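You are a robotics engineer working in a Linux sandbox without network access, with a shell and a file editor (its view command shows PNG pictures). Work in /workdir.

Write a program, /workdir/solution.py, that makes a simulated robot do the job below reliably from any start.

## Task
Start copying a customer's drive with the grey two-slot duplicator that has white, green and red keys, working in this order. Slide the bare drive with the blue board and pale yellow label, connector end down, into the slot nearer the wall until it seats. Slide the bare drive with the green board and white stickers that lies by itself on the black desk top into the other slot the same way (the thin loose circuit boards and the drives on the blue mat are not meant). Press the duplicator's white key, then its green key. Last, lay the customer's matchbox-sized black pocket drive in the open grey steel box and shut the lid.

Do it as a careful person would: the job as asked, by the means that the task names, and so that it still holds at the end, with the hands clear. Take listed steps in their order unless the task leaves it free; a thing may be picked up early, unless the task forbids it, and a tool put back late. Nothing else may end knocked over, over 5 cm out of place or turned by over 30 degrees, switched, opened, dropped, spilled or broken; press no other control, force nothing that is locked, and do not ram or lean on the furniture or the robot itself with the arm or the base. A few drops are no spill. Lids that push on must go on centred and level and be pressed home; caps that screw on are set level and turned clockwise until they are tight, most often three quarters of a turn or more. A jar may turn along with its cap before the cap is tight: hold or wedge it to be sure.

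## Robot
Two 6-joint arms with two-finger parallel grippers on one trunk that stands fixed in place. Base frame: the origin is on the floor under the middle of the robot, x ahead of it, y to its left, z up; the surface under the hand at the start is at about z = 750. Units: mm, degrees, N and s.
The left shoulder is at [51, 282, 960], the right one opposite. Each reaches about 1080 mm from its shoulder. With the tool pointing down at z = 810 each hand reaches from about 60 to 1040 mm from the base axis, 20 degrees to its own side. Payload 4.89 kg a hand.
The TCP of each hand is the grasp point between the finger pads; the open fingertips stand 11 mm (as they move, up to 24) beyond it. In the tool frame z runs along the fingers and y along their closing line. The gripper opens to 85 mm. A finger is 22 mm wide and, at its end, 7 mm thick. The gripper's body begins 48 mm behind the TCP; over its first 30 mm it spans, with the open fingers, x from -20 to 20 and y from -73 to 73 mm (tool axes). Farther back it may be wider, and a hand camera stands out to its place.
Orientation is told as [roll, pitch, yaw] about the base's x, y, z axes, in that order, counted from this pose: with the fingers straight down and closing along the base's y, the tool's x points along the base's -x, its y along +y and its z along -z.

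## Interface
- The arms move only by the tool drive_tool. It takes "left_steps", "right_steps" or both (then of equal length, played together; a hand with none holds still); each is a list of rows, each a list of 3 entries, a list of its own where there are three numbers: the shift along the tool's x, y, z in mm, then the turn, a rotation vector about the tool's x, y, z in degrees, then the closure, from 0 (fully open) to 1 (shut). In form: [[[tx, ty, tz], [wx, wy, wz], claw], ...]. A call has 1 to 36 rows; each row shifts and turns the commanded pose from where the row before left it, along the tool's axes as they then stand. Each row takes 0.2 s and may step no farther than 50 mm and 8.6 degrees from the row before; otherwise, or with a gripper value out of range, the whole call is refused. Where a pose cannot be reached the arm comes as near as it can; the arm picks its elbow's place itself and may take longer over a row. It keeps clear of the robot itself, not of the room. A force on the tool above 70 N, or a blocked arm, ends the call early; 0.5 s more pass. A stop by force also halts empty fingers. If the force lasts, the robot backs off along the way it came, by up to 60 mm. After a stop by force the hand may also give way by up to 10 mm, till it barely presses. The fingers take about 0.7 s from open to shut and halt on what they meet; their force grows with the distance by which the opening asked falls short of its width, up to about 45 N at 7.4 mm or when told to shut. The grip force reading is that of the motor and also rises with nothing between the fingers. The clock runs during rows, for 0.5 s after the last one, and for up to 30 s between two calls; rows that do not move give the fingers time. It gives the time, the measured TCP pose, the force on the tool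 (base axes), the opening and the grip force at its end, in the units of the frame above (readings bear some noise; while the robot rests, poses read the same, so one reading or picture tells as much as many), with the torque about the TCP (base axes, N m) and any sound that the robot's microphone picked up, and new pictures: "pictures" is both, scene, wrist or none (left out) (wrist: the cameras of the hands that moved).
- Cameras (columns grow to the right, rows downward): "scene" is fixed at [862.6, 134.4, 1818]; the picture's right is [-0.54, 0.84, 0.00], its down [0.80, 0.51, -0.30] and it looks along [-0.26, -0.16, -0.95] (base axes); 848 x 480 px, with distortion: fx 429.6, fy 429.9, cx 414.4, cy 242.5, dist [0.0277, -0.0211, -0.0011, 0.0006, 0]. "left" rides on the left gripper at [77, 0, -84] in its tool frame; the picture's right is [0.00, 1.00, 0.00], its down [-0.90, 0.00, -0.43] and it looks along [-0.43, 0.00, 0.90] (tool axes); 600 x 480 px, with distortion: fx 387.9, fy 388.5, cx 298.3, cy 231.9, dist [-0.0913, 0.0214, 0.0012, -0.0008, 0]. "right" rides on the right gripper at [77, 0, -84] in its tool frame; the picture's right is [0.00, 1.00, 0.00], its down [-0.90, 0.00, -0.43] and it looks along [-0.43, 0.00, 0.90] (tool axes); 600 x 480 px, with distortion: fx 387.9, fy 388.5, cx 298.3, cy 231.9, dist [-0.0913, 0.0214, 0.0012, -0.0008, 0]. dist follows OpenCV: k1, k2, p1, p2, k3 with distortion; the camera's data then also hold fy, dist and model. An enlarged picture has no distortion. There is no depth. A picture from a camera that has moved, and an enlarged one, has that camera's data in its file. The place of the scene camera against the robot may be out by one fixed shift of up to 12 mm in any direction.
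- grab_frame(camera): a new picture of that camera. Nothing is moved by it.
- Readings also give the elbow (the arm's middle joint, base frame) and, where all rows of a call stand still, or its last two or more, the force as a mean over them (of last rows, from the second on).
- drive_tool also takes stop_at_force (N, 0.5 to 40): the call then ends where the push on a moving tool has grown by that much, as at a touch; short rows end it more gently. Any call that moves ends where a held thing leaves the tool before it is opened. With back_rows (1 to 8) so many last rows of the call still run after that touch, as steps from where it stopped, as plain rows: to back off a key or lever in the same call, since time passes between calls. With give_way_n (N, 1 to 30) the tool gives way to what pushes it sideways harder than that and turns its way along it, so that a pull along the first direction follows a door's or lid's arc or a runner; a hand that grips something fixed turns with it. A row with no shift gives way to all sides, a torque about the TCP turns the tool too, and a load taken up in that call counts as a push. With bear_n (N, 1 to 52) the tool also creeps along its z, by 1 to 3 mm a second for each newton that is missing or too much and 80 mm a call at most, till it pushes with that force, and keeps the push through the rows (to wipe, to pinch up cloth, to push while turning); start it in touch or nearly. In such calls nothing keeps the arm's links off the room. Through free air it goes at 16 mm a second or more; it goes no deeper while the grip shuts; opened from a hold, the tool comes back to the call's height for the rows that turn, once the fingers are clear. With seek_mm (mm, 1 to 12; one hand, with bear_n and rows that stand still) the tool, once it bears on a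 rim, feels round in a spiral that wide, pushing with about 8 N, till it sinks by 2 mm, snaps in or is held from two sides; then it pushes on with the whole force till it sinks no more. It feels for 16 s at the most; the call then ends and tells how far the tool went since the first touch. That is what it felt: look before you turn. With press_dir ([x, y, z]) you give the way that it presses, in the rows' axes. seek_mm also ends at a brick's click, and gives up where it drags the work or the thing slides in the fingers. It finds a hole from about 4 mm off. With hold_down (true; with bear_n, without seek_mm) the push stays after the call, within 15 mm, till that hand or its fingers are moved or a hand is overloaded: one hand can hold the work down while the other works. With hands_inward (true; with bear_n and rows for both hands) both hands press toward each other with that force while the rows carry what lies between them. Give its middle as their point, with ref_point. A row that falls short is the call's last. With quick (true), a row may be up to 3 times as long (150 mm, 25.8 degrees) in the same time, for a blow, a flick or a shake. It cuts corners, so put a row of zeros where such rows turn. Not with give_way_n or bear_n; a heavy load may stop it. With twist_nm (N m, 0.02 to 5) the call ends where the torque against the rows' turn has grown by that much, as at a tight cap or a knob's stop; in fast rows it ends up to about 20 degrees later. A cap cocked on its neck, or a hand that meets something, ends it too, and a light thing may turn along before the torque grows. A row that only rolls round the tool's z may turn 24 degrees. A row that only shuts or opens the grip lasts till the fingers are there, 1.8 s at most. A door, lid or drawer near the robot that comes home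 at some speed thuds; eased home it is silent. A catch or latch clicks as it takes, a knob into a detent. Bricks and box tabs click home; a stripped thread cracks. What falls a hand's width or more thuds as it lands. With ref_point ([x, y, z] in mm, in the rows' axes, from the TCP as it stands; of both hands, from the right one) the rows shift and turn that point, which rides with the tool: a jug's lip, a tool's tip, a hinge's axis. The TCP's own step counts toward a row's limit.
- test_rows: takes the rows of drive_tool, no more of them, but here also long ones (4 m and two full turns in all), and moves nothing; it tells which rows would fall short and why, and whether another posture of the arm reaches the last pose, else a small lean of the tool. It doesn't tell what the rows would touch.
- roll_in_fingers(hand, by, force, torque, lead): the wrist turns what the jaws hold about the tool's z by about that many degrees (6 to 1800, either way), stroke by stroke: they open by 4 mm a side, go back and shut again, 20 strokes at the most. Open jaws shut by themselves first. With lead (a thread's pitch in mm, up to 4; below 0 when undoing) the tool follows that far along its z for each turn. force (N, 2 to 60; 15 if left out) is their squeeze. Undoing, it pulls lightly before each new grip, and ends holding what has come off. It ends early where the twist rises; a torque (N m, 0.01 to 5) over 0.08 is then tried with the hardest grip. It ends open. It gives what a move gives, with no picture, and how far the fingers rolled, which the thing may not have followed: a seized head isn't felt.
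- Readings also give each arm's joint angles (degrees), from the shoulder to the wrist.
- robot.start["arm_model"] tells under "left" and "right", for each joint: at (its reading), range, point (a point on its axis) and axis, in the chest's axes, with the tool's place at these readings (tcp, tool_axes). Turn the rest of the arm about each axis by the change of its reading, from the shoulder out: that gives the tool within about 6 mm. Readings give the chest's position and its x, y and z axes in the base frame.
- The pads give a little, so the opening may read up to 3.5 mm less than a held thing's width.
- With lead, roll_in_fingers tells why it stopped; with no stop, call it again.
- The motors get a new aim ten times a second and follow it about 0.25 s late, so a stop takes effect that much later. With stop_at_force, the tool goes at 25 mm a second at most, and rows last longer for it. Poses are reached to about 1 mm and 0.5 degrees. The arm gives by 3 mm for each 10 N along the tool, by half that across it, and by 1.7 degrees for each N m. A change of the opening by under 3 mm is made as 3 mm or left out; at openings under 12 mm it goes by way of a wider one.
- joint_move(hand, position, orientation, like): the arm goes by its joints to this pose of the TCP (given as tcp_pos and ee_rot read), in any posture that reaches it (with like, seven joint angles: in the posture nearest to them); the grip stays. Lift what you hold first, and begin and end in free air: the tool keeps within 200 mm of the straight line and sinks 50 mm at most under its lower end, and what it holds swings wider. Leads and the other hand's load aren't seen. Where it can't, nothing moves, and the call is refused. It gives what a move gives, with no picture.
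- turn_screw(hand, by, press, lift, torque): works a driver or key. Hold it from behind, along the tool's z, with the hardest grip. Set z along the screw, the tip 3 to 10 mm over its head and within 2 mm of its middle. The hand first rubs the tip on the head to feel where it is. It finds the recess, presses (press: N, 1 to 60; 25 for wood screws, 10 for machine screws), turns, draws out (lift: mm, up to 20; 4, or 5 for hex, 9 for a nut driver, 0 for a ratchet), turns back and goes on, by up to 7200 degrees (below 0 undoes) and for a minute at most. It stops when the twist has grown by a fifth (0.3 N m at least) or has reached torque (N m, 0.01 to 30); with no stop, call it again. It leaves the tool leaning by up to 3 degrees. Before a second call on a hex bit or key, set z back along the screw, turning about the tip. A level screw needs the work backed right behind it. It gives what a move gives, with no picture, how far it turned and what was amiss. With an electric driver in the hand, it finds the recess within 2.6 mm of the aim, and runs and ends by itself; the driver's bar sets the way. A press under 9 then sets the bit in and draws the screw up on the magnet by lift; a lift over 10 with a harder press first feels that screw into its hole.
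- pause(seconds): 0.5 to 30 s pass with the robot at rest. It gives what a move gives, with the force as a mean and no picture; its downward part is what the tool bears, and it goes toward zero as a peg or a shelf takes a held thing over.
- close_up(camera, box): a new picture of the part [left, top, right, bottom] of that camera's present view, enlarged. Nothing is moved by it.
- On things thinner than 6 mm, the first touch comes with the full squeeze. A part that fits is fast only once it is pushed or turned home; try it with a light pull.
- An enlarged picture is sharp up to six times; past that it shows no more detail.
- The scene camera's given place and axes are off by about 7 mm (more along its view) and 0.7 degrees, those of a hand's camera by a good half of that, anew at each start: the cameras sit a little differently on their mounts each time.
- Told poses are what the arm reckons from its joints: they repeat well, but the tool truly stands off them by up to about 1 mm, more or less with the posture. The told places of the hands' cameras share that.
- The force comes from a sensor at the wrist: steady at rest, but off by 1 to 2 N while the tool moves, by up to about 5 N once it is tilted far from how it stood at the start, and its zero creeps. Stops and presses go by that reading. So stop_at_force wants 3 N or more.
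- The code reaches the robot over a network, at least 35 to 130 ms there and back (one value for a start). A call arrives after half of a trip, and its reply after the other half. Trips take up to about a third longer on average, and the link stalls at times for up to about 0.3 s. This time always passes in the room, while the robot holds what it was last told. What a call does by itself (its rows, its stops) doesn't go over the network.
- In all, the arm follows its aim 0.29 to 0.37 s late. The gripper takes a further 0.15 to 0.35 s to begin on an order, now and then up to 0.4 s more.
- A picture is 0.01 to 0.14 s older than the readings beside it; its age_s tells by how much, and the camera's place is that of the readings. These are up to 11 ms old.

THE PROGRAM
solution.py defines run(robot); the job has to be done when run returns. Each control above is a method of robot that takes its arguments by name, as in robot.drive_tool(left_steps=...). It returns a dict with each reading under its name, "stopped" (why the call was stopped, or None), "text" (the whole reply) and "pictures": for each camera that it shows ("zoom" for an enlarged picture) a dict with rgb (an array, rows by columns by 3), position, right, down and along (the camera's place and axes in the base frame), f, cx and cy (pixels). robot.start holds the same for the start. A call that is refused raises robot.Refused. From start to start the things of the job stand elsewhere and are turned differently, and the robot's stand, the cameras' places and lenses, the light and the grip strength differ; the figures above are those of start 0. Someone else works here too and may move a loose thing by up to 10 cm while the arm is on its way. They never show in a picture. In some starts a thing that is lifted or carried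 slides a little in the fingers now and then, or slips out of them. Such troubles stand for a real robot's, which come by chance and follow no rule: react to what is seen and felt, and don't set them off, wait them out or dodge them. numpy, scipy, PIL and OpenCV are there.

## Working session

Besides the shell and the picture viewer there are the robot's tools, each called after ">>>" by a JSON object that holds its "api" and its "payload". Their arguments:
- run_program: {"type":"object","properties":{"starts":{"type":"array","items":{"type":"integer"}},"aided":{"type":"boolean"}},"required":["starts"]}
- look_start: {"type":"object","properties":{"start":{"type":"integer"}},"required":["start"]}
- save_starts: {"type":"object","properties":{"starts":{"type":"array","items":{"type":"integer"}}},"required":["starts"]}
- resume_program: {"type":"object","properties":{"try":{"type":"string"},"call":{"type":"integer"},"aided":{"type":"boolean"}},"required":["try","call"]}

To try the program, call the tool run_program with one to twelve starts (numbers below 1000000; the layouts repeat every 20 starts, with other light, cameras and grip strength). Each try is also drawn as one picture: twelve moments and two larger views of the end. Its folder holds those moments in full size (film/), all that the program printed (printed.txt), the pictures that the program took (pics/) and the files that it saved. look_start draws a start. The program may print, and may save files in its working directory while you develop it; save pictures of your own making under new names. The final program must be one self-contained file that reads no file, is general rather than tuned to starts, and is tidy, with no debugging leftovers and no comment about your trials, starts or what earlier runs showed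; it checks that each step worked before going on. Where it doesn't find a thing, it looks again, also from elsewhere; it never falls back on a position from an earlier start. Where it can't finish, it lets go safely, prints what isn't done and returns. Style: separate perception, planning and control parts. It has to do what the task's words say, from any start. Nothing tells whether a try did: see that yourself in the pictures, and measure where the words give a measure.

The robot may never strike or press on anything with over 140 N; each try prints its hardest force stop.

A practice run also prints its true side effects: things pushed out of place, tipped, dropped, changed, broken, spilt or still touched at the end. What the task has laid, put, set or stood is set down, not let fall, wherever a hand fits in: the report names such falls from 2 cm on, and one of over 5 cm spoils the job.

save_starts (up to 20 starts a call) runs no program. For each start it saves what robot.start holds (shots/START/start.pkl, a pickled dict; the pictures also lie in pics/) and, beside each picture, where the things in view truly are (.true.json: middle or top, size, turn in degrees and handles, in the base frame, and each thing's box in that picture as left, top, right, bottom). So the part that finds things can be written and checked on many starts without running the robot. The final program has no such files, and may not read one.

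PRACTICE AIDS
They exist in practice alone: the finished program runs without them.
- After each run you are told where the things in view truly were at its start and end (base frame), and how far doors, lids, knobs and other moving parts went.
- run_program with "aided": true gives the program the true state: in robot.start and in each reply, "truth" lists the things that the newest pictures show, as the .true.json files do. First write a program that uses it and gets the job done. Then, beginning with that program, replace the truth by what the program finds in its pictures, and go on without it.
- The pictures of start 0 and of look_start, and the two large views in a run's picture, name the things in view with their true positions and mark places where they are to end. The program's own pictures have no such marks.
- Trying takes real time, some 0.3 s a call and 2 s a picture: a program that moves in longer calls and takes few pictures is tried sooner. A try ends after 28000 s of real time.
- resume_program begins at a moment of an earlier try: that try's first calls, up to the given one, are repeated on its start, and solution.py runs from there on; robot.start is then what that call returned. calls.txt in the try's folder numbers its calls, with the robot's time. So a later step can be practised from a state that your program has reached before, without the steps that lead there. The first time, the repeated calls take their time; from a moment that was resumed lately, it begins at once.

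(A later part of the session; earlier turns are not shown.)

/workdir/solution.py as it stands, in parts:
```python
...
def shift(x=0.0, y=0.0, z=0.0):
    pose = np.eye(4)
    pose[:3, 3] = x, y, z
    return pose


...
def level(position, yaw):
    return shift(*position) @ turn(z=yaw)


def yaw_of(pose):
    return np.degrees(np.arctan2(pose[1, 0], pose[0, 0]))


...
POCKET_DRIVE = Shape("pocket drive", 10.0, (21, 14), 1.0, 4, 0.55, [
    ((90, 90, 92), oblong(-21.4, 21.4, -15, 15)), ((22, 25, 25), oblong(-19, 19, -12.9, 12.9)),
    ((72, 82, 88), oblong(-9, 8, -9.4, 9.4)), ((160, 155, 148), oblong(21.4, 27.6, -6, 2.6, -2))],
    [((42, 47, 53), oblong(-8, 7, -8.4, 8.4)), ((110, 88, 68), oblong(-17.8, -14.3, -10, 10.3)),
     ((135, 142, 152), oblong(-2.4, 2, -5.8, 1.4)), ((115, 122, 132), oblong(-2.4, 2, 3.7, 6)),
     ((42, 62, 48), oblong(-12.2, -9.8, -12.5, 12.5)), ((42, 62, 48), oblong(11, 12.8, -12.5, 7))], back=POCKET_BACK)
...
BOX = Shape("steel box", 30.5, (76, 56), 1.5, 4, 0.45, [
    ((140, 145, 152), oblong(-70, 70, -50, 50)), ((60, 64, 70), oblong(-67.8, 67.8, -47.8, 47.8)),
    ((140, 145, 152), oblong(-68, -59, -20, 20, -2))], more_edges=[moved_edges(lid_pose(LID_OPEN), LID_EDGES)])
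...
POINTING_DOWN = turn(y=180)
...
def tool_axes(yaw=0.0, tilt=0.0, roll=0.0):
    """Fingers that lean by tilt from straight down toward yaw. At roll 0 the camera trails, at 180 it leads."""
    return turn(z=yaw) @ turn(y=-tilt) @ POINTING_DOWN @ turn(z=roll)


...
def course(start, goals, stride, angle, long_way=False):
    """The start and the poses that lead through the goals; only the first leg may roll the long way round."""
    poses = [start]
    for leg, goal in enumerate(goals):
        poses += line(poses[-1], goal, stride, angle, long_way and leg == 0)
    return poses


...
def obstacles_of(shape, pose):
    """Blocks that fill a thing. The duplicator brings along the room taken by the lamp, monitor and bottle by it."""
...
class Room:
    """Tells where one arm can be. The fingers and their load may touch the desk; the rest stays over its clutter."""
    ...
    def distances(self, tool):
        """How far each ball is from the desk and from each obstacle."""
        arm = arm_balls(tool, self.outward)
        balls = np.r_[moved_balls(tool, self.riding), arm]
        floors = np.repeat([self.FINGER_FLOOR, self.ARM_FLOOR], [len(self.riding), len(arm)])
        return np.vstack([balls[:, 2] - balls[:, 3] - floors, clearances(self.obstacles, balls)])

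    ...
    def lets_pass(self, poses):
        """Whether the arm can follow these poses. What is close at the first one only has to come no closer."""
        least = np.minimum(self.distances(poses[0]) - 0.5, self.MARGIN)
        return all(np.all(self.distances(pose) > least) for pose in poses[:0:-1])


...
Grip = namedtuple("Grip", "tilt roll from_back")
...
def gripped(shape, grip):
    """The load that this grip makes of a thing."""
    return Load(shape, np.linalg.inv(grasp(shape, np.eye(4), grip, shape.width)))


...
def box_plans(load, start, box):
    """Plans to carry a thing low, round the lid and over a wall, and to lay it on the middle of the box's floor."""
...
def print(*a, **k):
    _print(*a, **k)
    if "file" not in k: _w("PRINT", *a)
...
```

>>> {"api": "run_program", "payload": {"starts": [216,217,218,219,220,221], "aided": true}}

```text
start 216: the program ran to its end; ended at 273 s after 120 calls; force stops 0; side effects: small pocket drive was let fall 4 cm into its place; picture: runs/030_start216/film.png
truly, at the start (base frame, mm): old customer drive middle [850.0, 50.0, 755.0], turned 90.0 degrees; duplicator's source bay top [1048.0, 50.0, 772.0], turned -90.0 degrees; new blank drive middle [690.0, 90.0, 755.0], turned 90.0 degrees; duplicator's target bay top [1014.0, 50.0, 772.0], turned -90.0 degrees; duplicator power key middle [985.0, 94.0, 809.0], slid to -0.0 (shut 0.0, open 2.0); duplicator clone key middle [985.0, 50.0, 809.0], slid to -0.0 (shut 0.0, open 2.0); small pocket drive middle [854.0, -140.0, 755.0], turned -90.0 degrees; steel drive box top [373.0, -11.0, 753.0], turned -97.0 degrees; steel box lid middle [461.0, -22.0, 854.0], turned to 110.0 degrees (shut 0.0, open 110.0); monitor power button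 middle [807.0, 411.0, 971.0], slid to -0.0 (shut 0.0, open 1.0); box lock screw middle [473.0, -28.0, 898.0], turned to -0.0 degrees (shut 0.0, open 90.0); mouse menu button middle [625.0, 422.0, 787.0], slid to -0.0 (shut 0.0, open 1.0); mouse main button middle [624.0, 446.0, 787.0], slid to -0.0 (shut 0.0, open 1.0); mouse wheel middle [627.0, 434.0, 783.0], turned to 0.0 degrees (shut 0.0, open 360.0); black wireless mouse middle [599.0, 432.0, 772.0], turned -86.0 degrees; black adapter plug middle [545.0, 244.0, 754.0], turned -160.0 degrees
truly, at the end (base frame, mm): old customer drive middle [850.0, 50.0, 755.0], turned 90.0 degrees; duplicator's source bay top [1048.0, 50.0, 772.0], turned -90.0 degrees; new blank drive middle [690.0, 90.0, 755.0], turned 90.0 degrees; duplicator's target bay top [1014.0, 50.0, 772.0], turned -90.0 degrees; duplicator power key middle [985.0, 94.0, 809.0], slid to -0.0 (shut 0.0, open 2.0); duplicator clone key middle [985.0, 50.0, 809.0], slid to -0.0 (shut 0.0, open 2.0); small pocket drive middle [358.0, -95.0, 755.0], turned -83.0 degrees; steel drive box top [390.0, 32.0, 753.0], turned -71.0 degrees; steel box lid middle [380.0, 28.0, 786.0], turned to -0.0 degrees (shut 0.0, open 110.0); job card middle [745.0, -50.0, 750.0], turned -6.0 degrees; folded blue wiping cloth middle [590.0, -135.0, 753.0], its own corners [[503.0, -71.0, 751.0], [503.0, -78.0, 753.0], [507.0, -76.0, 754.0], [511.0, -73.0, 756.0]], 27% lying open; white screw pot middle [750.0, -235.0, 770.0], turned -90.0 degrees; spare screw middle [750.0, -242.0, 755.0], turned -97.0 degrees; spare screw middle [760.0, -242.0, 755.0], turned -81.0 degrees; stray screw middle [716.0, 138.0, 752.0], turned 25.0 degrees; stray screw middle [730.0, 150.0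, 752.0], turned -50.0 degrees
truly, parts that move: duplicator power key slides from 0 (shut) to 2 (open) mm: -0 at the start, -0 to -0 on the way, -0 at the end; duplicator clone key slides from 0 (shut) to 2 (open) mm: -0 at the start, -0 to -0 on the way, -0 at the end; steel box lid turns from 0 (shut) to 110 (open) degrees: 110 at the start, -0 to 110 on the way, -0 at the end; monitor power button slides from 0 (shut) to 1 (open) mm: -0 at the start, -0 to -0 on the way, -0 at the end; box lock screw turns from 0 (shut) to 90 (open) degrees: -0 at the start, -0 to -0 on the way, 0 at the end; mouse menu button slides from 0 (shut) to 1 (open) mm: -0 at the start, -0 to -0 on the way, -0 at the end; mouse main button slides from 0 (shut) to 1 (open) mm: -0 at the start, -0 to -0 on the way, -0 at the end; mouse wheel turns from 0 (shut) to 360 (open) degrees: 0 at the start, 0 to 0 on the way, 0 at the end
Setback while trying to stow: the pocket drive slipped out of the fingers
Setback while trying to stow: the pocket drive slipped out of the fingers
Setback while trying to stow: the pocket drive slipped out of the fingers
Setback while trying to stow: the steel box was not found

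start 217: the program ran to its end; ended at 1366 s after 349 calls; force stops 0; side effects: small pocket drive was let fall 2 cm into its place; picture: runs/030_start217/film.png
truly, at the start (base frame, mm): old customer drive middle [850.0, 0.0, 755.0], turned 90.0 degrees; duplicator's source bay top [1034.0, -22.0, 772.0], turned -101.0 degrees; new blank drive middle [690.0, 40.0, 755.0], turned 90.0 degrees; duplicator's target bay top [1000.0, -15.0, 772.0], turned -101.0 degrees; duplicator power key middle [980.0, 34.0, 809.0], slid to -0.0 (shut 0.0, open 2.0); duplicator clone key middle [972.0, -9.0, 809.0], slid to -0.0 (shut 0.0, open 2.0); small pocket drive middle [854.0, -190.0, 755.0], turned -90.0 degrees; steel drive box top [393.0, -34.0, 753.0], turned -132.0 degrees; steel box lid middle [459.0, -93.0, 854.0], turned to 110.0 degrees (shut 0.0, open 110.0); box lock screw middle [465.0, -105.0, 898.0], turned to -0.0 degrees (shut 0.0, open 90.0); free grey cable end middle [677.0, 195.0, 753.0], turned 172.0 degrees; black adapter plug middle [545.0, 194.0, 754.0], turned -160.0 degrees; mouse menu button middle [625.0, 372.0, 787.0], slid to -0.0 (shut 0.0, open 1.0); black rubber bumper middle [620.0, 130.0, 753.0], turned -60.0 degrees; second grey cable end middle [712.0, 195.0, 753.0], turned -170.0 degrees; black rubber bumper middle [632.0, 108.0, 753.0], turned 10.0 degrees
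truly, at the end (base frame, mm): old customer drive middle [850.0, 0.0, 755.0], turned 90.0 degrees; duplicator's source bay top [1034.0, -22.0, 772.0], turned -101.0 degrees; new blank drive middle [690.0, 40.0, 755.0], turned 90.0 degrees; duplicator's target bay top [1000.0, -15.0, 772.0], turned -101.0 degrees; duplicator power key middle [980.0, 34.0, 809.0], slid to -0.0 (shut 0.0, open 2.0); duplicator clone key middle [972.0, -9.0, 809.0], slid to -0.0 (shut 0.0, open 2.0); small pocket drive middle [428.0, 21.0, 771.0], turned -64.0 degrees; steel drive box top [394.0, -34.0, 753.0], turned -132.0 degrees; steel box lid middle [459.0, -93.0, 854.0], turned to 110.0 degrees (shut 0.0, open 110.0); box lock screw middle [466.0, -105.0, 898.0], turned to -0.0 degrees (shut 0.0, open 90.0); steel drive box middle [389.0, -29.0, 767.0], turned -132.0 degrees; marker pen middle [525.0, 40.0, 759.0], turned -84.0 degrees; black adapter plug middle [545.0, 194.0, 754.0], turned -160.0 degrees; keyboard right arrow key middle [564.0, 478.0, 771.0], slid to -0.0 (shut 0.0, open 3.0); keyboard down arrow key middle [564.0, 497.0, 771.0], slid to -0.0 (shut 0.0, open 3.0); keyboard page down key middle [583.0, 478.0, 772.0], slid to -0.0 (shut 0.0, open 3.0)
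truly, parts that move: duplicator power key slides from 0 (shut) to 2 (open) mm: -0 at the start, -0 to -0 on the way, -0 at the end; duplicator clone key slides from 0 (shut) to 2 (open) mm: -0 at the start, -0 to -0 on the way, -0 at the end; steel box lid turns from 0 (shut) to 110 (open) degrees: 110 at the start, 110 to 110 on the way, 110 at the end; box lock screw turns from 0 (shut) to 90 (open) degrees: -0 at the start, -0 to -0 on the way, -0 at the end; mouse menu button slides from 0 (shut) to 1 (open) mm: -0 at the start, -0 to -0 on the way, -0 at the end; mouse wheel turns from 0 (shut) to 360 (open) degrees: 0 at the start, 0 to 0 on the way, 0 at the end; kitchen scale tare button slides from 0 (shut) to 2 (open) mm: -0 at the start, -0 to -0 on the way, -0 at the end; keyboard right arrow key slides from 0 (shut) to 3 (open) mm: -0 at the start, -0 to -0 on the way, -0 at the end
Setback while trying to stow: the pocket drive slipped out of the fingers
Setback while trying to stow: the pocket drive slipped out of the fingers
Setback while trying to stow: the right hand has no way to its goal
Setback while trying to stow: the pocket drive is not to be seen where it was
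Setback while trying to stow: the pocket drive slipped out of the fingers
Setback while trying to stow: the pocket drive slipped out of the fingers
Setback while trying to stow: the right hand has no way to its goal
Setback while trying to stow: the right hand has no way to its goal
Setback while trying to stow: the right hand has no way to its goal
Setback while trying to stow: the right hand has no way to its goal

start 218: the program ran to its end; ended at 251 s after 128 calls; force stops 0; side effects: none; picture: runs/030_start218/film.png
truly, at the start (base frame, mm): old customer drive middle [850.0, 100.0, 755.0], turned 90.0 degrees; duplicator's source bay top [1048.0, 100.0, 772.0], turned -90.0 degrees; new blank drive middle [690.0, 140.0, 755.0], turned 90.0 degrees; duplicator's target bay top [1014.0, 100.0, 772.0], turned -90.0 degrees; duplicator power key middle [985.0, 144.0, 809.0], slid to -0.0 (shut 0.0, open 2.0); duplicator clone key middle [985.0, 100.0, 809.0], slid to -0.0 (shut 0.0, open 2.0); small pocket drive middle [854.0, -90.0, 755.0], turned -90.0 degrees; steel drive box top [385.0, -64.0, 753.0], turned -12.0 degrees; steel box lid middle [403.0, 22.0, 854.0], turned to 110.0 degrees (shut 0.0, open 110.0); box lock screw middle [410.0, 34.0, 898.0], turned to -0.0 degrees (shut 0.0, open 90.0); marker pen middle [525.0, 140.0, 759.0], turned -84.0 degrees; black rubber bumper middle [620.0, 230.0, 753.0], turned -60.0 degrees; black rubber bumper middle [632.0, 208.0, 753.0], turned 10.0 degrees; black adapter plug middle [545.0, 294.0, 754.0], turned -160.0 degrees; folded blue wiping cloth middle [590.0, -85.0, 753.0], its own corners [[503.0, -21.0, 751.0], [503.0, -28.0, 753.0], [507.0, -26.0, 754.0], [511.0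, -23.0, 756.0]], 27% lying open; kitchen scale middle [625.0, -305.0, 759.0], turned -97.0 degrees
truly, at the end (base frame, mm): old customer drive middle [850.0, 100.0, 755.0], turned 90.0 degrees; duplicator's source bay top [1048.0, 100.0, 772.0], turned -90.0 degrees; new blank drive middle [690.0, 140.0, 755.0], turned 90.0 degrees; duplicator's target bay top [1014.0, 100.0, 772.0], turned -90.0 degrees; duplicator power key middle [985.0, 144.0, 809.0], slid to -0.0 (shut 0.0, open 2.0); duplicator clone key middle [985.0, 100.0, 809.0], slid to -0.0 (shut 0.0, open 2.0); small pocket drive middle [381.0, -69.0, 757.0], turned -91.0 degrees; steel drive box top [385.0, -64.0, 753.0], turned -12.0 degrees; steel box lid middle [403.0, 22.0, 854.0], turned to 110.0 degrees (shut 0.0, open 110.0); box lock screw middle [410.0, 34.0, 898.0], turned to -0.0 degrees (shut 0.0, open 90.0); steel drive box middle [384.0, -71.0, 767.0], turned -12.0 degrees; folded blue wiping cloth middle [590.0, -85.0, 753.0], its own corners [[503.0, -21.0, 751.0], [503.0, -28.0, 753.0], [507.0, -26.0, 754.0], [511.0, -23.0, 756.0]], 27% lying open; marker pen middle [525.0, 140.0, 759.0], turned -84.0 degrees; mouse menu button middle [625.0, 472.0, 787.0], slid to -0.0 (shut 0.0, open 1.0); mouse main button middle [624.0, 496.0, 787.0], slid to -0.0 (shut 0.0, open 1.0); black wireless mouse middle [599.0, 482.0, 772.0], turned -86.0 degrees
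truly, parts that move: duplicator power key slides from 0 (shut) to 2 (open) mm: -0 at the start, -0 to -0 on the way, -0 at the end; duplicator clone key slides from 0 (shut) to 2 (open) mm: -0 at the start, -0 to -0 on the way, -0 at the end; steel box lid turns from 0 (shut) to 110 (open) degrees: 110 at the start, 110 to 110 on the way, 110 at the end; box lock screw turns from 0 (shut) to 90 (open) degrees: -0 at the start, -0 to -0 on the way, -0 at the end; kitchen scale tare button slides from 0 (shut) to 2 (open) mm: -0 at the start, -0 to -0 on the way, -0 at the end; mouse menu button slides from 0 (shut) to 1 (open) mm: -0 at the start, -0 to -0 on the way, -0 at the end; mouse main button slides from 0 (shut) to 1 (open) mm: -0 at the start, -0 to -0 on the way, -0 at the end; mouse wheel turns from 0 (shut) to 360 (open) degrees: 0 at the start, 0 to 0 on the way, 0 at the end
Setback while trying to stow: the pocket drive slipped out of the fingers
Setback while trying to stow: the pocket drive slipped out of the fingers
Setback while trying to stow: the pocket drive slipped out of the fingers
Setback while trying to stow: the pocket drive slipped out of the fingers
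stowed

start 219: the program ran to its end; ended at 273 s after 122 calls; force stops 0; side effects: small pocket drive was let fall 5 cm into its place; picture: runs/030_start219/film.png
truly, at the start (base frame, mm): old customer drive middle [850.0, 150.0, 755.0], turned 90.0 degrees; duplicator's source bay top [1048.0, 150.0, 772.0], turned -90.0 degrees; new blank drive middle [690.0, 190.0, 755.0], turned 90.0 degrees; duplicator's target bay top [1014.0, 150.0, 772.0], turned -90.0 degrees; duplicator power key middle [985.0, 194.0, 809.0], slid to -0.0 (shut 0.0, open 2.0); duplicator clone key middle [985.0, 150.0, 809.0], slid to -0.0 (shut 0.0, open 2.0); small pocket drive middle [854.0, -40.0, 755.0], turned -90.0 degrees; steel drive box top [381.0, -156.0, 753.0], turned -64.0 degrees; steel box lid middle [460.0, -117.0, 854.0], turned to 110.0 degrees (shut 0.0, open 110.0); box lock screw middle [474.0, -115.0, 898.0], turned to -0.0 degrees (shut 0.0, open 90.0); black rubber bumper middle [620.0, 280.0, 753.0], turned -60.0 degrees; black adapter plug middle [545.0, 344.0, 754.0], turned -160.0 degrees; black rubber bumper middle [632.0, 258.0, 753.0], turned 10.0 degrees; free grey cable end middle [677.0, 345.0, 753.0], turned 172.0 degrees; marker pen middle [525.0, 190.0, 759.0], turned -84.0 degrees; second grey cable end middle [712.0, 345.0, 753.0], turned -170.0 degrees
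truly, at the end (base frame, mm): old customer drive middle [850.0, 150.0, 755.0], turned 90.0 degrees; duplicator's source bay top [1048.0, 150.0, 772.0], turned -90.0 degrees; new blank drive middle [690.0, 190.0, 755.0], turned 90.0 degrees; duplicator's target bay top [1014.0, 150.0, 772.0], turned -90.0 degrees; duplicator power key middle [985.0, 194.0, 809.0], slid to -0.0 (shut 0.0, open 2.0); duplicator clone key middle [985.0, 150.0, 809.0], slid to -0.0 (shut 0.0, open 2.0); small pocket drive middle [329.0, -56.0, 755.0], turned -85.0 degrees; steel drive box top [382.0, -156.0, 753.0], turned -64.0 degrees; steel box lid middle [372.0, -161.0, 786.0], turned to -0.0 degrees (shut 0.0, open 110.0); white screw pot middle [750.0, -135.0, 770.0], turned -90.0 degrees; spare screw middle [740.0, -128.0, 755.0], turned -100.0 degrees; spare screw middle [750.0, -128.0, 755.0], turned -84.0 degrees; spare screw middle [760.0, -128.0, 755.0], turned -89.0 degrees; spare screw middle [740.0, -142.0, 755.0], turned -92.0 degrees; spare screw middle [750.0, -142.0, 755.0], turned -97.0 degrees; spare screw middle [760.0, -142.0, 755.0], turned -81.0 degrees
truly, parts that move: duplicator power key slides from 0 (shut) to 2 (open) mm: -0 at the start, -0 to -0 on the way, -0 at the end; duplicator clone key slides from 0 (shut) to 2 (open) mm: -0 at the start, -0 to -0 on the way, -0 at the end; steel box lid turns from 0 (shut) to 110 (open) degrees: 110 at the start, -0 to 110 on the way, -0 at the end; box lock screw turns from 0 (shut) to 90 (open) degrees: -0 at the start, -0 to -0 on the way, 0 at the end; kitchen scale tare button slides from 0 (shut) to 2 (open) mm: -0 at the start, -0 to -0 on the way, -0 at the end; mouse menu button slides from 0 (shut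) to 1 (open) mm: -0 at the start, -0 to -0 on the way, -0 at the end; mouse main button slides from 0 (shut) to 1 (open) mm: -0 at the start, -0 to -0 on the way, -0 at the end; mouse wheel turns from 0 (shut) to 360 (open) degrees: 0 at the start, 0 to 0 on the way, 0 at the end
Setback while trying to stow: the pocket drive slipped out of the fingers
Setback while trying to stow: the pocket drive slipped out of the fingers
Setback while trying to stow: the pocket drive slipped out of the fingers
Setback while trying to stow: the steel box was not found

start 220: the program ran to its end; ended at 230 s after 123 calls; force stops 0; side effects: none; picture: runs/030_start220/film.png
truly, at the start (base frame, mm): old customer drive middle [850.0, 50.0, 755.0], turned 90.0 degrees; duplicator's source bay top [1048.0, 50.0, 772.0], turned -90.0 degrees; new blank drive middle [690.0, 90.0, 755.0], turned 90.0 degrees; duplicator's target bay top [1014.0, 50.0, 772.0], turned -90.0 degrees; duplicator power key middle [985.0, 94.0, 809.0], slid to -0.0 (shut 0.0, open 2.0); duplicator clone key middle [985.0, 50.0, 809.0], slid to -0.0 (shut 0.0, open 2.0); small pocket drive middle [854.0, -140.0, 755.0], turned -90.0 degrees; steel drive box top [420.0, -107.0, 753.0], turned 176.0 degrees; steel box lid middle [414.0, -195.0, 854.0], turned to 110.0 degrees (shut 0.0, open 110.0); box lock screw middle [408.0, -208.0, 898.0], turned to -0.0 degrees (shut 0.0, open 90.0); black adapter plug middle [545.0, 244.0, 754.0], turned -160.0 degrees; black rubber bumper middle [620.0, 180.0, 753.0], turned -60.0 degrees; black rubber bumper middle [632.0, 158.0, 753.0], turned 10.0 degrees; free grey cable end middle [677.0, 245.0, 753.0], turned 172.0 degrees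; mouse menu button middle [625.0, 422.0, 787.0], slid to -0.0 (shut 0.0, open 1.0); second grey cable end middle [712.0, 245.0, 753.0], turned -170.0 degrees
truly, at the end (base frame, mm): old customer drive middle [850.0, 50.0, 755.0], turned 90.0 degrees; duplicator's source bay top [1048.0, 50.0, 772.0], turned -90.0 degrees; new blank drive middle [690.0, 90.0, 755.0], turned 90.0 degrees; duplicator's target bay top [1014.0, 50.0, 772.0], turned -90.0 degrees; duplicator power key middle [985.0, 94.0, 809.0], slid to -0.0 (shut 0.0, open 2.0); duplicator clone key middle [985.0, 50.0, 809.0], slid to -0.0 (shut 0.0, open 2.0); small pocket drive middle [417.0, -94.0, 757.0], turned -105.0 degrees; steel drive box top [420.0, -107.0, 753.0], turned 176.0 degrees; steel box lid middle [414.0, -195.0, 854.0], turned to 110.0 degrees (shut 0.0, open 110.0); box lock screw middle [408.0, -208.0, 898.0], turned to -0.0 degrees (shut 0.0, open 90.0); steel drive box middle [420.0, -100.0, 767.0], turned 176.0 degrees; folded blue wiping cloth middle [590.0, -135.0, 753.0], its own corners [[503.0, -71.0, 751.0], [503.0, -78.0, 753.0], [507.0, -76.0, 754.0], [510.0, -73.0, 756.0]], 27% lying open; kitchen scale tare button middle [533.0, -399.0, 769.0], slid to -0.0 (shut 0.0, open 2.0); marker pen middle [525.0, 90.0, 759.0], turned -84.0 degrees; kitchen scale middle [625.0, -355.0, 759.0], turned -97.0 degrees; mouse menu button middle [625.0, 422.0, 787.0], slid to -0.0 (shut 0.0, open 1.0)
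truly, parts that move: duplicator power key slides from 0 (shut) to 2 (open) mm: -0 at the start, -0 to -0 on the way, -0 at the end; duplicator clone key slides from 0 (shut) to 2 (open) mm: -0 at the start, -0 to -0 on the way, -0 at the end; steel box lid turns from 0 (shut) to 110 (open) degrees: 110 at the start, 110 to 110 on the way, 110 at the end; box lock screw turns from 0 (shut) to 90 (open) degrees: -0 at the start, -0 to -0 on the way, -0 at the end; mouse menu button slides from 0 (shut) to 1 (open) mm: -0 at the start, -0 to -0 on the way, -0 at the end; kitchen scale tare button slides from 0 (shut) to 2 (open) mm: -0 at the start, -0 to -0 on the way, -0 at the end; mouse main button slides from 0 (shut) to 1 (open) mm: -0 at the start, -0 to -0 on the way, -0 at the end; keyboard right arrow key slides from 0 (shut) to 3 (open) mm: -0 at the start, -0 to -0 on the way, -0 at the end
Setback while trying to stow: the pocket drive slipped out of the fingers
Setback while trying to stow: the pocket drive slipped out of the fingers
Setback while trying to stow: the pocket drive slipped out of the fingers
Setback while trying to stow: the pocket drive slipped out of the fingers
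stowed

start 221: the program ran to its end; ended at 1821 s after 352 calls; force stops 0; side effects: none; picture: runs/030_start221/film.png
truly, at the start (base frame, mm): old customer drive middle [850.0, 50.0, 755.0], turned 90.0 degrees; duplicator's source bay top [1048.0, 50.0, 772.0], turned -90.0 degrees; new blank drive middle [690.0, 90.0, 755.0], turned 90.0 degrees; duplicator's target bay top [1014.0, 50.0, 772.0], turned -90.0 degrees; duplicator power key middle [985.0, 94.0, 809.0], slid to -0.0 (shut 0.0, open 2.0); duplicator clone key middle [985.0, 50.0, 809.0], slid to -0.0 (shut 0.0, open 2.0); small pocket drive middle [854.0, -140.0, 755.0], turned -90.0 degrees; steel drive box top [386.0, -103.0, 753.0], turned -50.0 degrees; steel box lid middle [453.0, -45.0, 854.0], turned to 110.0 degrees (shut 0.0, open 110.0); box lock screw middle [466.0, -40.0, 898.0], turned to -0.0 degrees (shut 0.0, open 90.0); kitchen scale tare button middle [533.0, -399.0, 769.0], slid to -0.0 (shut 0.0, open 2.0); folded blue wiping cloth middle [590.0, -135.0, 753.0], its own corners [[503.0, -71.0, 751.0], [503.0, -78.0, 753.0], [507.0, -76.0, 754.0], [511.0, -73.0, 756.0]], 27% lying open; kitchen scale middle [625.0, -355.0, 759.0], turned -97.0 degrees; steel drive box middle [381.0, -107.0, 767.0], turned -50.0 degrees; white screw pot middle [750.0, -235.0, 770.0], turned -90.0 degrees; black adapter plug middle [545.0, 244.0, 754.0], turned -160.0 degrees
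truly, at the end (base frame, mm): old customer drive middle [850.0, 50.0, 755.0], turned 90.0 degrees; duplicator's source bay top [1048.0, 50.0, 772.0], turned -90.0 degrees; new blank drive middle [690.0, 90.0, 755.0], turned 90.0 degrees; duplicator's target bay top [1014.0, 50.0, 772.0], turned -90.0 degrees; duplicator power key middle [985.0, 94.0, 809.0], slid to -0.0 (shut 0.0, open 2.0); duplicator clone key middle [985.0, 50.0, 809.0], slid to -0.0 (shut 0.0, open 2.0); small pocket drive middle [421.0, -174.0, 755.0], turned 117.0 degrees; steel drive box top [400.0, -96.0, 753.0], turned -52.0 degrees; steel box lid middle [470.0, -41.0, 854.0], turned to 110.0 degrees (shut 0.0, open 110.0); box lock screw middle [482.0, -37.0, 898.0], turned to -0.0 degrees (shut 0.0, open 90.0); steel drive box middle [395.0, -100.0, 767.0], turned -52.0 degrees; folded blue wiping cloth middle [590.0, -135.0, 753.0], its own corners [[503.0, -71.0, 751.0], [503.0, -78.0, 753.0], [507.0, -76.0, 754.0], [511.0, -73.0, 756.0]], 27% lying open; kitchen scale tare button middle [533.0, -399.0, 769.0], slid to -0.0 (shut 0.0, open 2.0); kitchen scale middle [625.0, -355.0, 759.0], turned -97.0 degrees; marker pen middle [525.0, 90.0, 759.0], turned -84.0 degrees; mouse main button middle [624.0, 446.0, 787.0], slid to -0.0 (shut 0.0, open 1.0)
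truly, parts that move: duplicator power key slides from 0 (shut) to 2 (open) mm: -0 at the start, -0 to -0 on the way, -0 at the end; duplicator clone key slides from 0 (shut) to 2 (open) mm: -0 at the start, -0 to -0 on the way, -0 at the end; steel box lid turns from 0 (shut) to 110 (open) degrees: 110 at the start, 110 to 110 on the way, 110 at the end; box lock screw turns from 0 (shut) to 90 (open) degrees: -0 at the start, -0 to -0 on the way, -0 at the end; kitchen scale tare button slides from 0 (shut) to 2 (open) mm: -0 at the start, -0 to -0 on the way, -0 at the end; mouse main button slides from 0 (shut) to 1 (open) mm: -0 at the start, -0 to -0 on the way, -0 at the end; mouse menu button slides from 0 (shut) to 1 (open) mm: -0 at the start, -0 to -0 on the way, -0 at the end; keyboard right arrow key slides from 0 (shut) to 3 (open) mm: -0 at the start, -0 to -0 on the way, -0 at the end
Setback while trying to stow: the pocket drive slipped out of the fingers
Setback while trying to stow: the pocket drive slipped out of the fingers
Setback while trying to stow: the pocket drive slipped out of the fingers
Setback while trying to stow: the pocket drive slipped out of the fingers
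Setback while trying to stow: the right hand has no way to its goal
Setback while trying to stow: the right hand has no way to its goal
Setback while trying to stow: the right hand has no way to its goal
Setback while trying to stow: the right hand has no way to its goal
Setback while trying to stow: the right hand has no way to its goal
Setback while trying to stow: the right hand has no way to its goal
```

```bash
cd /workdir; for s in 216 219; do echo == $s; grep -n "DROP" runs/030_start$s/log.txt; n=$(grep -n DROP runs/030_start$s/log.txt | sed -n 3p | cut -d: -f1); tail -n +$n runs/030_start$s/log.txt | cut -c1-210 | head -40; done
```

```text
== 216
41:DROP pocket drive stow_pocket_drive 7 of 31
74:DROP pocket drive stow_pocket_drive 6 of 25
107:DROP pocket drive stow_pocket_drive 14 of 19
DROP pocket drive stow_pocket_drive 14 of 19
#95 t200 r move<set_out<stow_pocket_drive n19 [362.4 -36.4 827.1] [-0.2  0.3  7.4] F [-0.3 -0.1 -0.8] gap 19.4 0.1 
#96 t202 r give_up_load<move<set_out n4 [362.4 -36.4 827.1] [-0.2  0.3  7.4] F [-0.5  0.  -0.7] gap 19.4 0.1 
#97 t204 r open_to<let_go<give_up_load n3 [362.4 -36.5 827. ] [-0.2  0.3  7.4] F [-0.4 -0.1 -0.8] gap 44.3 0.0 
#98 t206 r move<let_go<give_up_load n5 [362.4 -36.6 872.2] [-0.2  0.3  7.4] F [-0.2  0.1 -0.7] gap 44.3 0.0 
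PRINT Setback while trying to stow: the pocket drive slipped out of the fingers
#100 t207 r move<set_out<rise n4 [ 362.7  -36.8 1000.2] [-0.1  0.2  7.3] F [ 0.2  0.  -0.6] gap 44.3 0.0  heard: thud
#102 t210 r move<set_out<look_at_box n10 [ 418.7   13.3 1034.9] [ 0.3 -0.1 83.2] F [ 0.3  0.  -0.4] gap 44.3 0.0 
    p22 steel box OK like 0.47 sup 0.46 shown 0.97 err [-1.  -1.2  2.4  0.1  0.  -0. ]
    p22 steel box OK like 0.47 sup 0.46 shown 0.97 err [-1.  -1.2  2.4  0.1  0.  -0. ]
     lid_angle -> 94.5
#105 t216 r move<set_out<look_at_box n4 [ 420.1   74.4 1035. ] [  0.1   0.4 108.9] F [-0.2  0.  -0.5] gap 44.3 0.1 
    p23 steel box OK like 0.51 sup 0.46 shown 0.96 err [ -1.6  -1.    2.1   0.   -0.  179.9]
    p23 steel box OK like 0.51 sup 0.46 shown 0.96 err [ -1.6  -1.    2.1   0.   -0.  179.9]
     lid_angle -> None
#108 t225 r move<set_out<survey n15 [361.6  27.9 999.6] [ 0.2 12.8  0.2] F [ 0.1  0.2 -0.1] gap 44.3 0.1 
#111 t234 r move<set_out<park n12 [ 418.9 -419.4 1119.8] [0.1 0.2 0. ] F [-0.4  0.3 -0.4] gap 44.3 0.1 
    p27 steel box OK like 0.48 sup 0.51 shown 1.00 err [  19.2    6.4    4.7    0.2    0.2 -179.6]
#116 t265 r move<set_out<survey n13 [375.2  40.7 999.2] [-0.1 11.9 -0.2] F [-0.3 -0.2 -0.1] gap 44.3 0.1 
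#119 t272 r move<set_out<survey n10 [718.5 -59.8 999.3] [0.2 0.2 0. ] F [-0.4  0.6 -0.4] gap 44.3 0.0 
PRINT Setback while trying to stow: the steel box was not found
== 219
44:DROP pocket drive stow_pocket_drive 11 of 30
79:DROP pocket drive stow_pocket_drive 9 of 24
116:DROP pocket drive stow_pocket_drive 14 of 19
DROP pocket drive stow_pocket_drive 14 of 19
#97 t203 r move<set_out<stow_pocket_drive n19 [ 365.8 -137.6  822. ] [ 0.2 -0.4  9.1] F [-0.3  0.3  0.6] gap 19.5 0.0  heard: thud
#98 t204 r give_up_load<move<set_out n4 [ 365.8 -137.6  822. ] [ 0.2 -0.4  9.1] F [-0.3  0.1  0.1] gap 19.5 0.0 
#99 t206 r open_to<let_go<give_up_load n3 [ 365.8 -137.6  822. ] [ 0.2 -0.4  9.1] F [-0.3  0.1  0.1] gap 43.5 0.0 
#100 t208 r move<let_go<give_up_load n5 [ 365.5 -137.6  867.2] [ 0.2 -0.4  9.1] F [-0.1  0.2  0.1] gap 43.5 0.1 
PRINT Setback while trying to stow: the pocket drive slipped out of the fingers
#102 t210 r move<set_out<rise n4 [ 365.8 -137.6  999.7] [ 0.2 -0.5  9.1] F [-0.3  0.1  0. ] gap 43.5 0.1 
#104 t212 r move<set_out<look_at_box n10 [ 435.3 -165.  1035.3] [ -0.2   0.2 -63.5] F [-0.9  0.1 -0.1] gap 43.5 0.1 
#107 t217 r move<set_out<look_at_box n1 [ 434.1 -164.7 1035.7] [ -0.2   0.1 -64. ] F [-0.3 -0.1 -0.2] gap 43.5 0.1 
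#110 t226 r move<set_out<survey n10 [ 356.9 -159.2  999.5] [ 0.  13.2  0.2] F [-0.1 -0.5  0.2] gap 43.5 0.0 
#113 t236 r move<set_out<park n8 [ 420.  -420.3 1120.1] [0.  0.  0.1] F [-0.4 -0.2 -0.2] gap 43.5 0.1 
    p27 steel box OK like 0.53 sup 0.50 shown 0.90 err [ -5.6   0.7   5.9   0.1   0.  179.8]
    p27 steel box OK like 0.48 sup 0.50 shown 1.00 err [-6.   0.6  5.3 -0.   0.  -0.2]
    p27 steel box OK like 0.48 sup 0.50 shown 1.00 err [-6.   0.6  5.3 -0.   0.  -0.2]
#118 t264 r move<set_out<survey n9 [ 352.5 -160.8  999.8] [-0.1 13.6  0.2] F [ 0.2 -0.8  0.4] gap 43.5 0.1 
#121 t272 r move<set_out<survey n11 [718.9 -61.3 998. ] [-0.2  0.2 -0.1] F [-0.2 -0.1 -0.7] gap 43.5 0.1 
PRINT Setback while trying to stow: the steel box was not found
```

View /workdir/runs/030_start216/film.png

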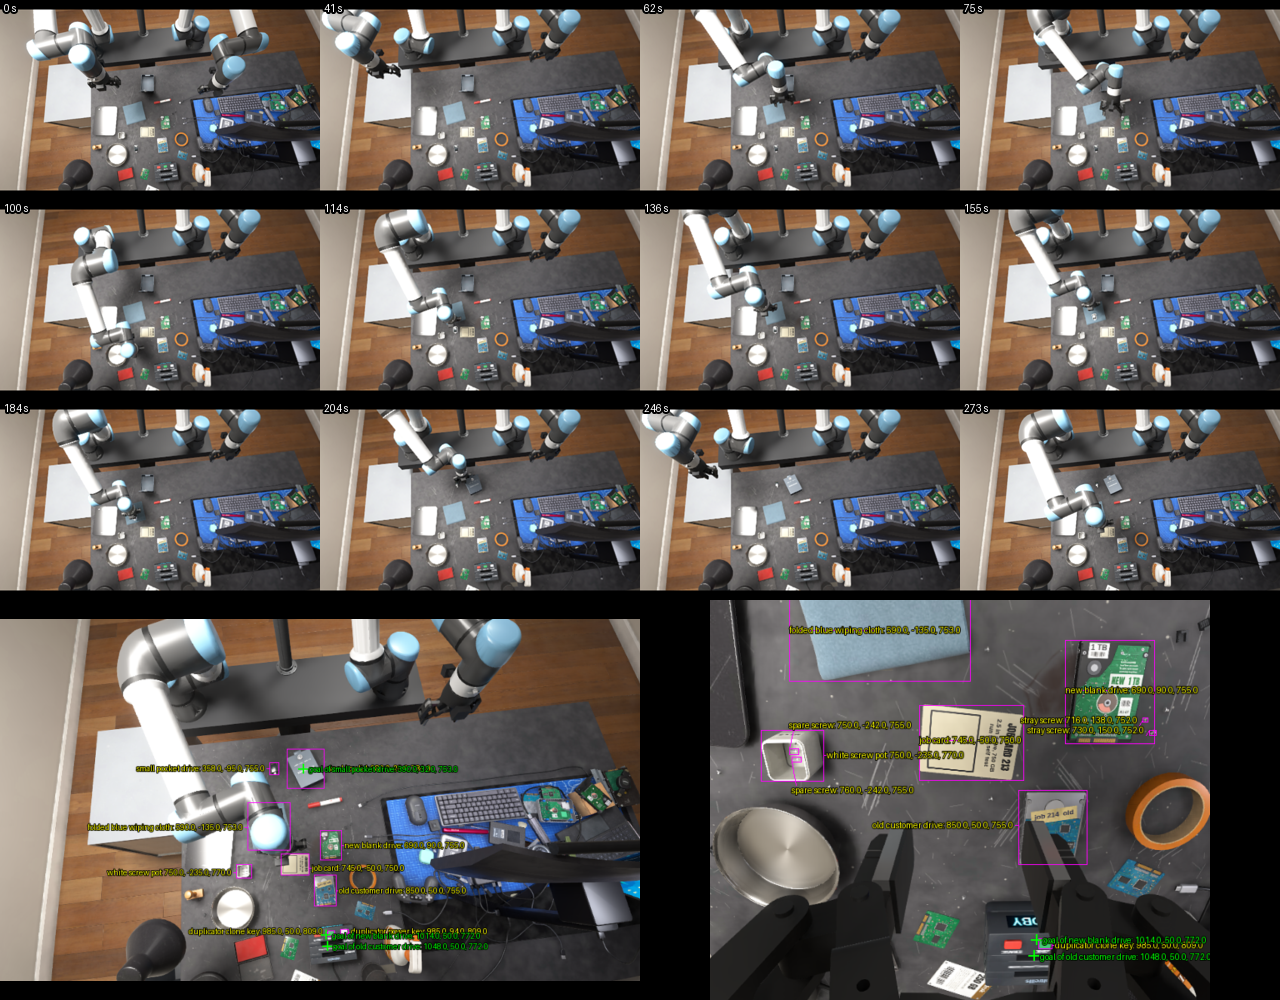

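```bash
cd /workdir; sed -n 90,108p runs/030_start216/log.txt | cut -c1-220; echo; sed -n 100,117p runs/030_start219/log.txt | cut -c1-220; sed -n 95p runs/030_start216/calls.txt | cut -c1-600; ls runs/030_start216 runs/030_start216/film
```

```text
    p19 pocket drive OK like 0.87 sup 0.57 shown 1.00 err [-2.1 -1.9  1.  -1.1  1.2 -0.4]
    p19 pocket drive OK like 0.87 sup 0.55 shown 1.00 err [ 0.4 -2.2 -3.8 -0.   0.  -0.5]
    p19 pocket drive OK like 0.87 sup 0.58 shown 1.00 err [-2.2 -1.9  1.1 -1.6  1.3 -0.4]
#82 t180 r open_to<take<stow_pocket_drive n3 [ 513.9 -136.  1000. ] [0.1 0.1 0. ] F [-0.1  0.3 -0.5] gap 46.4 0.1 
#84 t182 r move<set_out<take n4 [ 574.4 -143.3  871.7] [-0.1  0.2  6.4] F [0.  0.  0.2] gap 46.4 0.1 
    p20 pocket drive OK like 0.88 sup 0.73 shown 1.00 err [ 0.7 -1.8 -3.2 -0.  -0.   0.1]
    p20 pocket drive OK like 0.87 sup 0.70 shown 1.00 err [-0.9 -1.7 -0.2  0.8 -0.3 -0.3]
#86 t184 r move<take<stow_pocket_drive n2 [ 606.9 -138.7  803.2] [-0.1  0.1  6.9] F [ 0.  -0.2  0.3] gap 46.4 0.0 
    p21 pocket drive OK like 0.78 sup 0.81 shown 1.00 err [ 0.4 -1.6 -2.4  0.  -0.   0.2]
    p21 pocket drive OK like 0.77 sup 0.83 shown 1.00 err [-1.3 -1.6  0.1  0.   1.2 -0.1]
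     pocket drive Grip(tilt=0, roll=0, from_back=False)
#88 t187 r feel<touch_down<grip n6 [ 621.9 -137.5  780.7] [-0.1  0.   7.4] F [-0.1  0.2  0. ] gap 46.4 0.0 
#89 t189 r feel<touch_down<grip n19 [ 622.4 -137.4  775. ] [-0.1  0.   7.4] F [-0.5  0.2  1.5] gap 46.8 0.1 STOP in row 10 (right hand): the force on the tool change
#90 t190 r move<grip<_grip n1 [ 621.2 -136.5  779.5] [ 0.4 -0.1  6.9] F [ 0.   0.3 -0.5] gap 46.4 0.1 
#91 t191 r move<grip<_grip n1 [ 620.9 -137.4  778.2] [-0.1  0.   7.4] F [ 0.   0.3 -0.4] gap 46.4 0.1 
#92 t194 r grip<_grip<take n5 [ 621.7 -137.6  778.4] [-0.1  0.   7.4] F [-0.   0.2 -0.4] gap 29.5 33.3 
#93 t195 r move<take<stow_pocket_drive n3 [ 620.9 -137.5  789.5] [-0.1  0.   7.4] F [ 0.1  0.  -0.8] gap 29.5 33.0 
DROP pocket drive stow_pocket_drive 14 of 19
#95 t200 r move<set_out<stow_pocket_drive n19 [362.4 -36.4 827.1] [-0.2  0.3  7.4] F [-0.3 -0.1 -0.8] gap 19.4 0.1 

    p19 pocket drive OK like 0.83 sup 0.76 shown 1.00 err [ 1.9  0.6  0.1  0.  -0.   0.7]
    p19 pocket drive OK like 0.83 sup 0.76 shown 1.00 err [ 1.8  0.6 -0.1  2.1 -1.7  1. ]
#84 t181 r open_to<take<stow_pocket_drive n3 [ 416.2   16.9 1000.3] [0.1 8.4 0.2] F [-0.1 -0.7  0.5] gap 46.7 0.0 
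#86 t183 r move<set_out<take n5 [430.    3.9 871.2] [0.1 0.  9.6] F [ 0.  -0.2  0.3] gap 46.7 0.2 
    p20 pocket drive OK like 0.88 sup 0.81 shown 1.00 err [ 1.1  1.  -0.   0.  -0.   0.1]
    p20 pocket drive OK like 0.82 sup 0.76 shown 1.00 err [ 1.6  1.1  0.1 -1.  -2.4  0. ]
#88 t185 r move<take<stow_pocket_drive n2 [461.4   9.5 803.6] [0.1 0.1 9.1] F [-0.1 -0.2  0.1] gap 46.7 0.1 
    p21 pocket drive OK like 0.72 sup 0.83 shown 1.00 err [ 0.9  0.9  0.3 -0.   0.   0.2]
    p21 pocket drive OK like 0.65 sup 0.79 shown 1.00 err [ 1.1  0.9  0.8 -0.6 -1.9  0.2]
     pocket drive Grip(tilt=0, roll=0, from_back=False)
#90 t188 r feel<touch_down<grip n6 [475.4  10.7 780.3] [0.1 0.  9.1] F [-0.4 -0.3  0.5] gap 46.7 0.1 
#91 t192 r feel<touch_down<grip n19 [475.6  10.9 771.2] [0.  0.3 9.1] F [-0.7 -0.2  1.5] gap 46.7 0.0 STOP in row 13 (right hand): the force on the tool change
#92 t193 r move<grip<_grip n1 [475.8  10.7 776.3] [-0.5  0.1  9.1] F [-0.3 -0.1 -0.1] gap 46.7 0.1 
#93 t194 r move<grip<_grip n1 [476.   12.1 774.3] [ 0.2 -0.1  9.1] F [-0.3 -0.3  0. ] gap 46.7 0.0 
#94 t196 r grip<_grip<take n5 [476.   12.1 774.4] [ 0.2 -0.1  9.1] F [-0.2 -0.2  0.2] gap 29.4 24.1 
#95 t197 r move<take<stow_pocket_drive n3 [476.   12.1 786. ] [ 0.2 -0.1  9.1] F [ 0.1 -0.2 -0.4] gap 29.4 23.8 
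DROP pocket drive stow_pocket_drive 14 of 19
#97 t203 r move<set_out<stow_pocket_drive n19 [ 365.8 -137.6  822. ] [ 0.2 -0.4  9.1] F [-0.3  0.3  0.6] gap 19.5 0.0  heard: thud
95 200.5 s drive_tool
runs/030_start216:
calls.txt
film
film.png
fits.pkl
log.txt
pics
printed.txt
solution.py
surveys.pkl

runs/030_start216/film:
00_0s.png
01_41s.png
02_62s.png
03_75s.png
04_100s.png
05_114s.png
06_136s.png
07_155s.png
08_184s.png
09_204s.png
10_246s.png
11_273s.png
```

```bash
cd /workdir; cat > dev/t37.py <<'EOF'
exec(open('solution.py').read().split("# ---- development")[0])
np.set_printoptions(precision=1,suppress=True,linewidth=200)
for name,box,start in(('216',level((373,-11,780.5),-7)@shift(-7),shift(620.9,-137.5,789.5)@tool_axes(7.4)),('219',level((381,-156,780.5),26)@shift(-7),shift(476,12,786)@tool_axes(9.1))):
    load=gripped(POCKET_DRIVE,Grip(0,0,False));room=Room(obstacles_of(BOX,box),-1,29.5,load)
    for k,plan in enumerate(box_plans(load,start,box)):
        poses=course(start,plan.goals,15,10)
        if room.lets_pass(poses):break
    print(name,k)
    for p in course(start,plan.goals[:-1],25,6):
        d=room.distances(p)[-1];print(p[:3,3],(np.linalg.inv(box)@p)[:3,3],round(yaw_of(p@POINTING_DOWN)),d.min().round(1),d.argmin()-len(room.riding),d[-8:])
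EOF
python dev/t37.py
```

```text
216 4
[ 620.9 -137.5  789.5] [268.5 -95.3   9. ] 7 59.0 4 [102.4  96.1 100.9 115.9  59.  120.4  79.6 153.8]
[ 620.9 -137.5  805.9] [268.5 -95.3  25.4] 7 54.9 4 [ 98.5  96.7 105.9 124.3  54.9 130.6  92.6 161.5]
[ 620.9 -137.5  822.3] [268.5 -95.3  41.8] 7 51.4 4 [ 96.4  99.2 112.5 133.9  51.4 141.7 106.2 170. ]
[ 598.4 -136.8  822.3] [246.1 -97.4  41.8] 7 39.6 4 [ 75.7  79.   94.2 118.   39.6 127.3 101.2 165.5]
[ 576.  -136.1  822.3] [223.7 -99.5  41.8] 7 33.6 4 [ 55.8  59.7  77.3 103.9  33.6 114.8  98.7 162.7]
[ 553.5 -135.4  822.3] [ 201.4 -101.5   41.8] 7 33.9 4 [ 37.1  41.9  62.5  91.9  33.9 104.4  99.4 160.8]
[ 531.1 -134.8  822.3] [ 179.  -103.6   41.8] 7 20.9 0 [ 20.9  26.7  50.6  82.9  36.4  96.7 103.3 159.9]
[ 508.6 -134.1  822.3] [ 156.6 -105.6   41.8] 7 9.3 0 [  9.3  16.3  43.1  76.4  43.8  90.1 110.2 160.8]
[ 486.2 -133.4  822.3] [ 134.2 -107.7   41.8] 7 4.9 0 [  4.9  12.4  38.   71.4  55.9  85.9 119.5 163.4]
[ 463.7 -132.7  822.3] [ 111.9 -109.7   41.8] 7 5.8 -50 [  6.7  11.7  36.7  70.4  71.   85.1 131.1 167.5]
[ 441.3 -132.   822.3] [  89.5 -111.8   41.8] 7 8.6 -50 [ 11.4  18.3  41.4  73.8  87.9  87.9 144.3 173. ]
[ 418.8 -131.3  822.3] [  67.1 -113.8   41.8] 7 20.5 -50 [ 22.5  31.3  51.3  81.2 106.1  94.1 159.  179.8]
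[ 396.3 -130.6  822.3] [  44.7 -115.9   41.8] 7 37.6 -1 [ 37.6  47.9  64.9  91.9 124.9 103.2 174.8 187.5]
[ 373.9 -129.9  822.3] [  22.4 -117.9   41.8] 7 45.1 -1 [ 55.   66.2  81.1 105.2 144.3 114.9 191.4 196.1]
[ 351.4 -129.3  822.3] [   0.  -120.    41.8] 7 59.0 -1 [ 73.5  85.4  99.  120.5 164.1 128.6 208.6 205.3]
[ 354.4 -105.4  822.3] [  0.  -96.   41.8] 7 44.2 -1 [ 62.9  75.8  90.4 113.1 155.2 121.9 198.  183.3]
[357.3 -81.6 822.3] [  0.  -72.   41.8] 7 37.2 -4 [ 57.   70.5  85.8 109.1 149.1 118.4 188.3 161.8]
[360.2 -57.8 822.3] [  0.  -48.   41.8] 7 34.0 -7 [ 56.   69.7  85.  108.5 146.  117.8 180.  141.2]
[363.1 -34.  822.3] [  0.  -24.   41.8] 7 34.0 -7 [ 56.   69.7  85.  108.5 145.7 117.8 173.2 122. ]
[366.1 -10.1 822.3] [ 0.   0.  41.8] 7 34.0 -7 [ 56.   69.7  85.  108.5 145.7 117.8 168.4 104.4]
219 2
[476.  12. 786.] [166.  109.4   5.5] 9 15.8 7 [24.9 16.7 25.1 51.  45.5 63.  55.9 15.8]
[476.   12.  804.1] [166.  109.4  23.6] 9 17.5 1 [20.8 17.5 35.4 65.5 46.3 78.5 71.6 33.3]
[476.   12.  822.3] [166.  109.4  41.8] 9 17.2 0 [17.2 23.3 48.1 80.8 47.6 94.4 87.9 51. ]
[463.2   6.7 822.3] [152.2 110.2  41.8] 9 11.7 0 [11.7 18.4 44.4 76.9 52.5 90.5 93.  54.3]
[450.4   1.5 822.3] [138.4 111.1  41.8] 9 8.9 0 [ 8.9 16.1 41.2 73.7 59.1 87.8 99.2 58.6]
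[437.5  -3.8 822.3] [124.5 112.   41.8] 9 9.0 -52 [  9.   14.7  38.8  72.   67.   86.4 106.3  64. ]
[424.7  -9.1 822.3] [110.7 112.9  41.8] 9 9.3 -52 [  9.9  14.7  38.8  71.9  75.9  86.3 114.2  70.3]
[411.9 -14.3 822.3] [ 96.9 113.8  41.8] 9 10.2 -52 [ 11.7  17.7  40.9  73.5  85.6  87.6 122.7  77.3]
[399.1 -19.6 822.3] [ 83.  114.7  41.8] 9 13.9 -52 [ 16.2  23.5  45.2  76.6  95.9  90.2 131.9  84.9]
[386.2 -24.9 822.3] [ 69.2 115.6  41.8] 9 21.5 -52 [ 22.9  31.3  51.3  81.2 106.7  94.1 141.6  93.1]
[373.4 -30.1 822.3] [ 55.3 116.5  41.8] 9 31.3 0 [ 31.3  40.7  58.9  87.1 117.9  99.1 151.7 101.8]
[360.6 -35.4 822.3] [ 41.5 117.3  41.8] 9 38.5 -7 [ 40.8  51.2  67.7  94.2 129.3 105.2 162.2 110.8]
[347.8 -40.7 822.3] [ 27.7 118.2  41.8] 9 42.8 -7 [ 51.2  62.2  77.5 102.2 140.9 112.2 173.  120. ]
[334.9 -45.9 822.3] [ 13.8 119.1  41.8] 9 49.8 -7 [ 62.1  73.6  88.  111.  152.8 120.  184.  129.6]
[322.1 -51.2 822.3] [  0.  120.   41.8] 9 58.8 -7 [ 73.5  85.4  99.  120.5 164.8 128.6 195.2 139.2]
[332.6 -72.8 822.3] [ 0.  96.  41.8] 9 44.4 -7 [ 62.9  75.8  90.4 113.1 155.5 121.9 194.5 147.1]
[343.1 -94.4 822.3] [ 0.  72.  41.8] 9 37.1 -3 [ 57.   70.5  85.8 109.1 148.9 118.4 194.6 155.2]
[ 353.7 -115.9  822.3] [ 0.  48.  41.8] 9 33.9 -1 [ 56.   69.7  85.  108.5 145.4 117.8 195.1 164.2]
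[ 364.2 -137.5  822.3] [ 0.  24.  41.8] 9 33.9 -1 [ 56.   69.7  85.  108.5 144.8 117.8 195.1 174.1]
[ 374.7 -159.1  822.3] [ 0.  -0.  41.8] 9 33.9 -1 [ 56.   69.7  85.  108.5 144.8 117.8 194.8 184.4]
```

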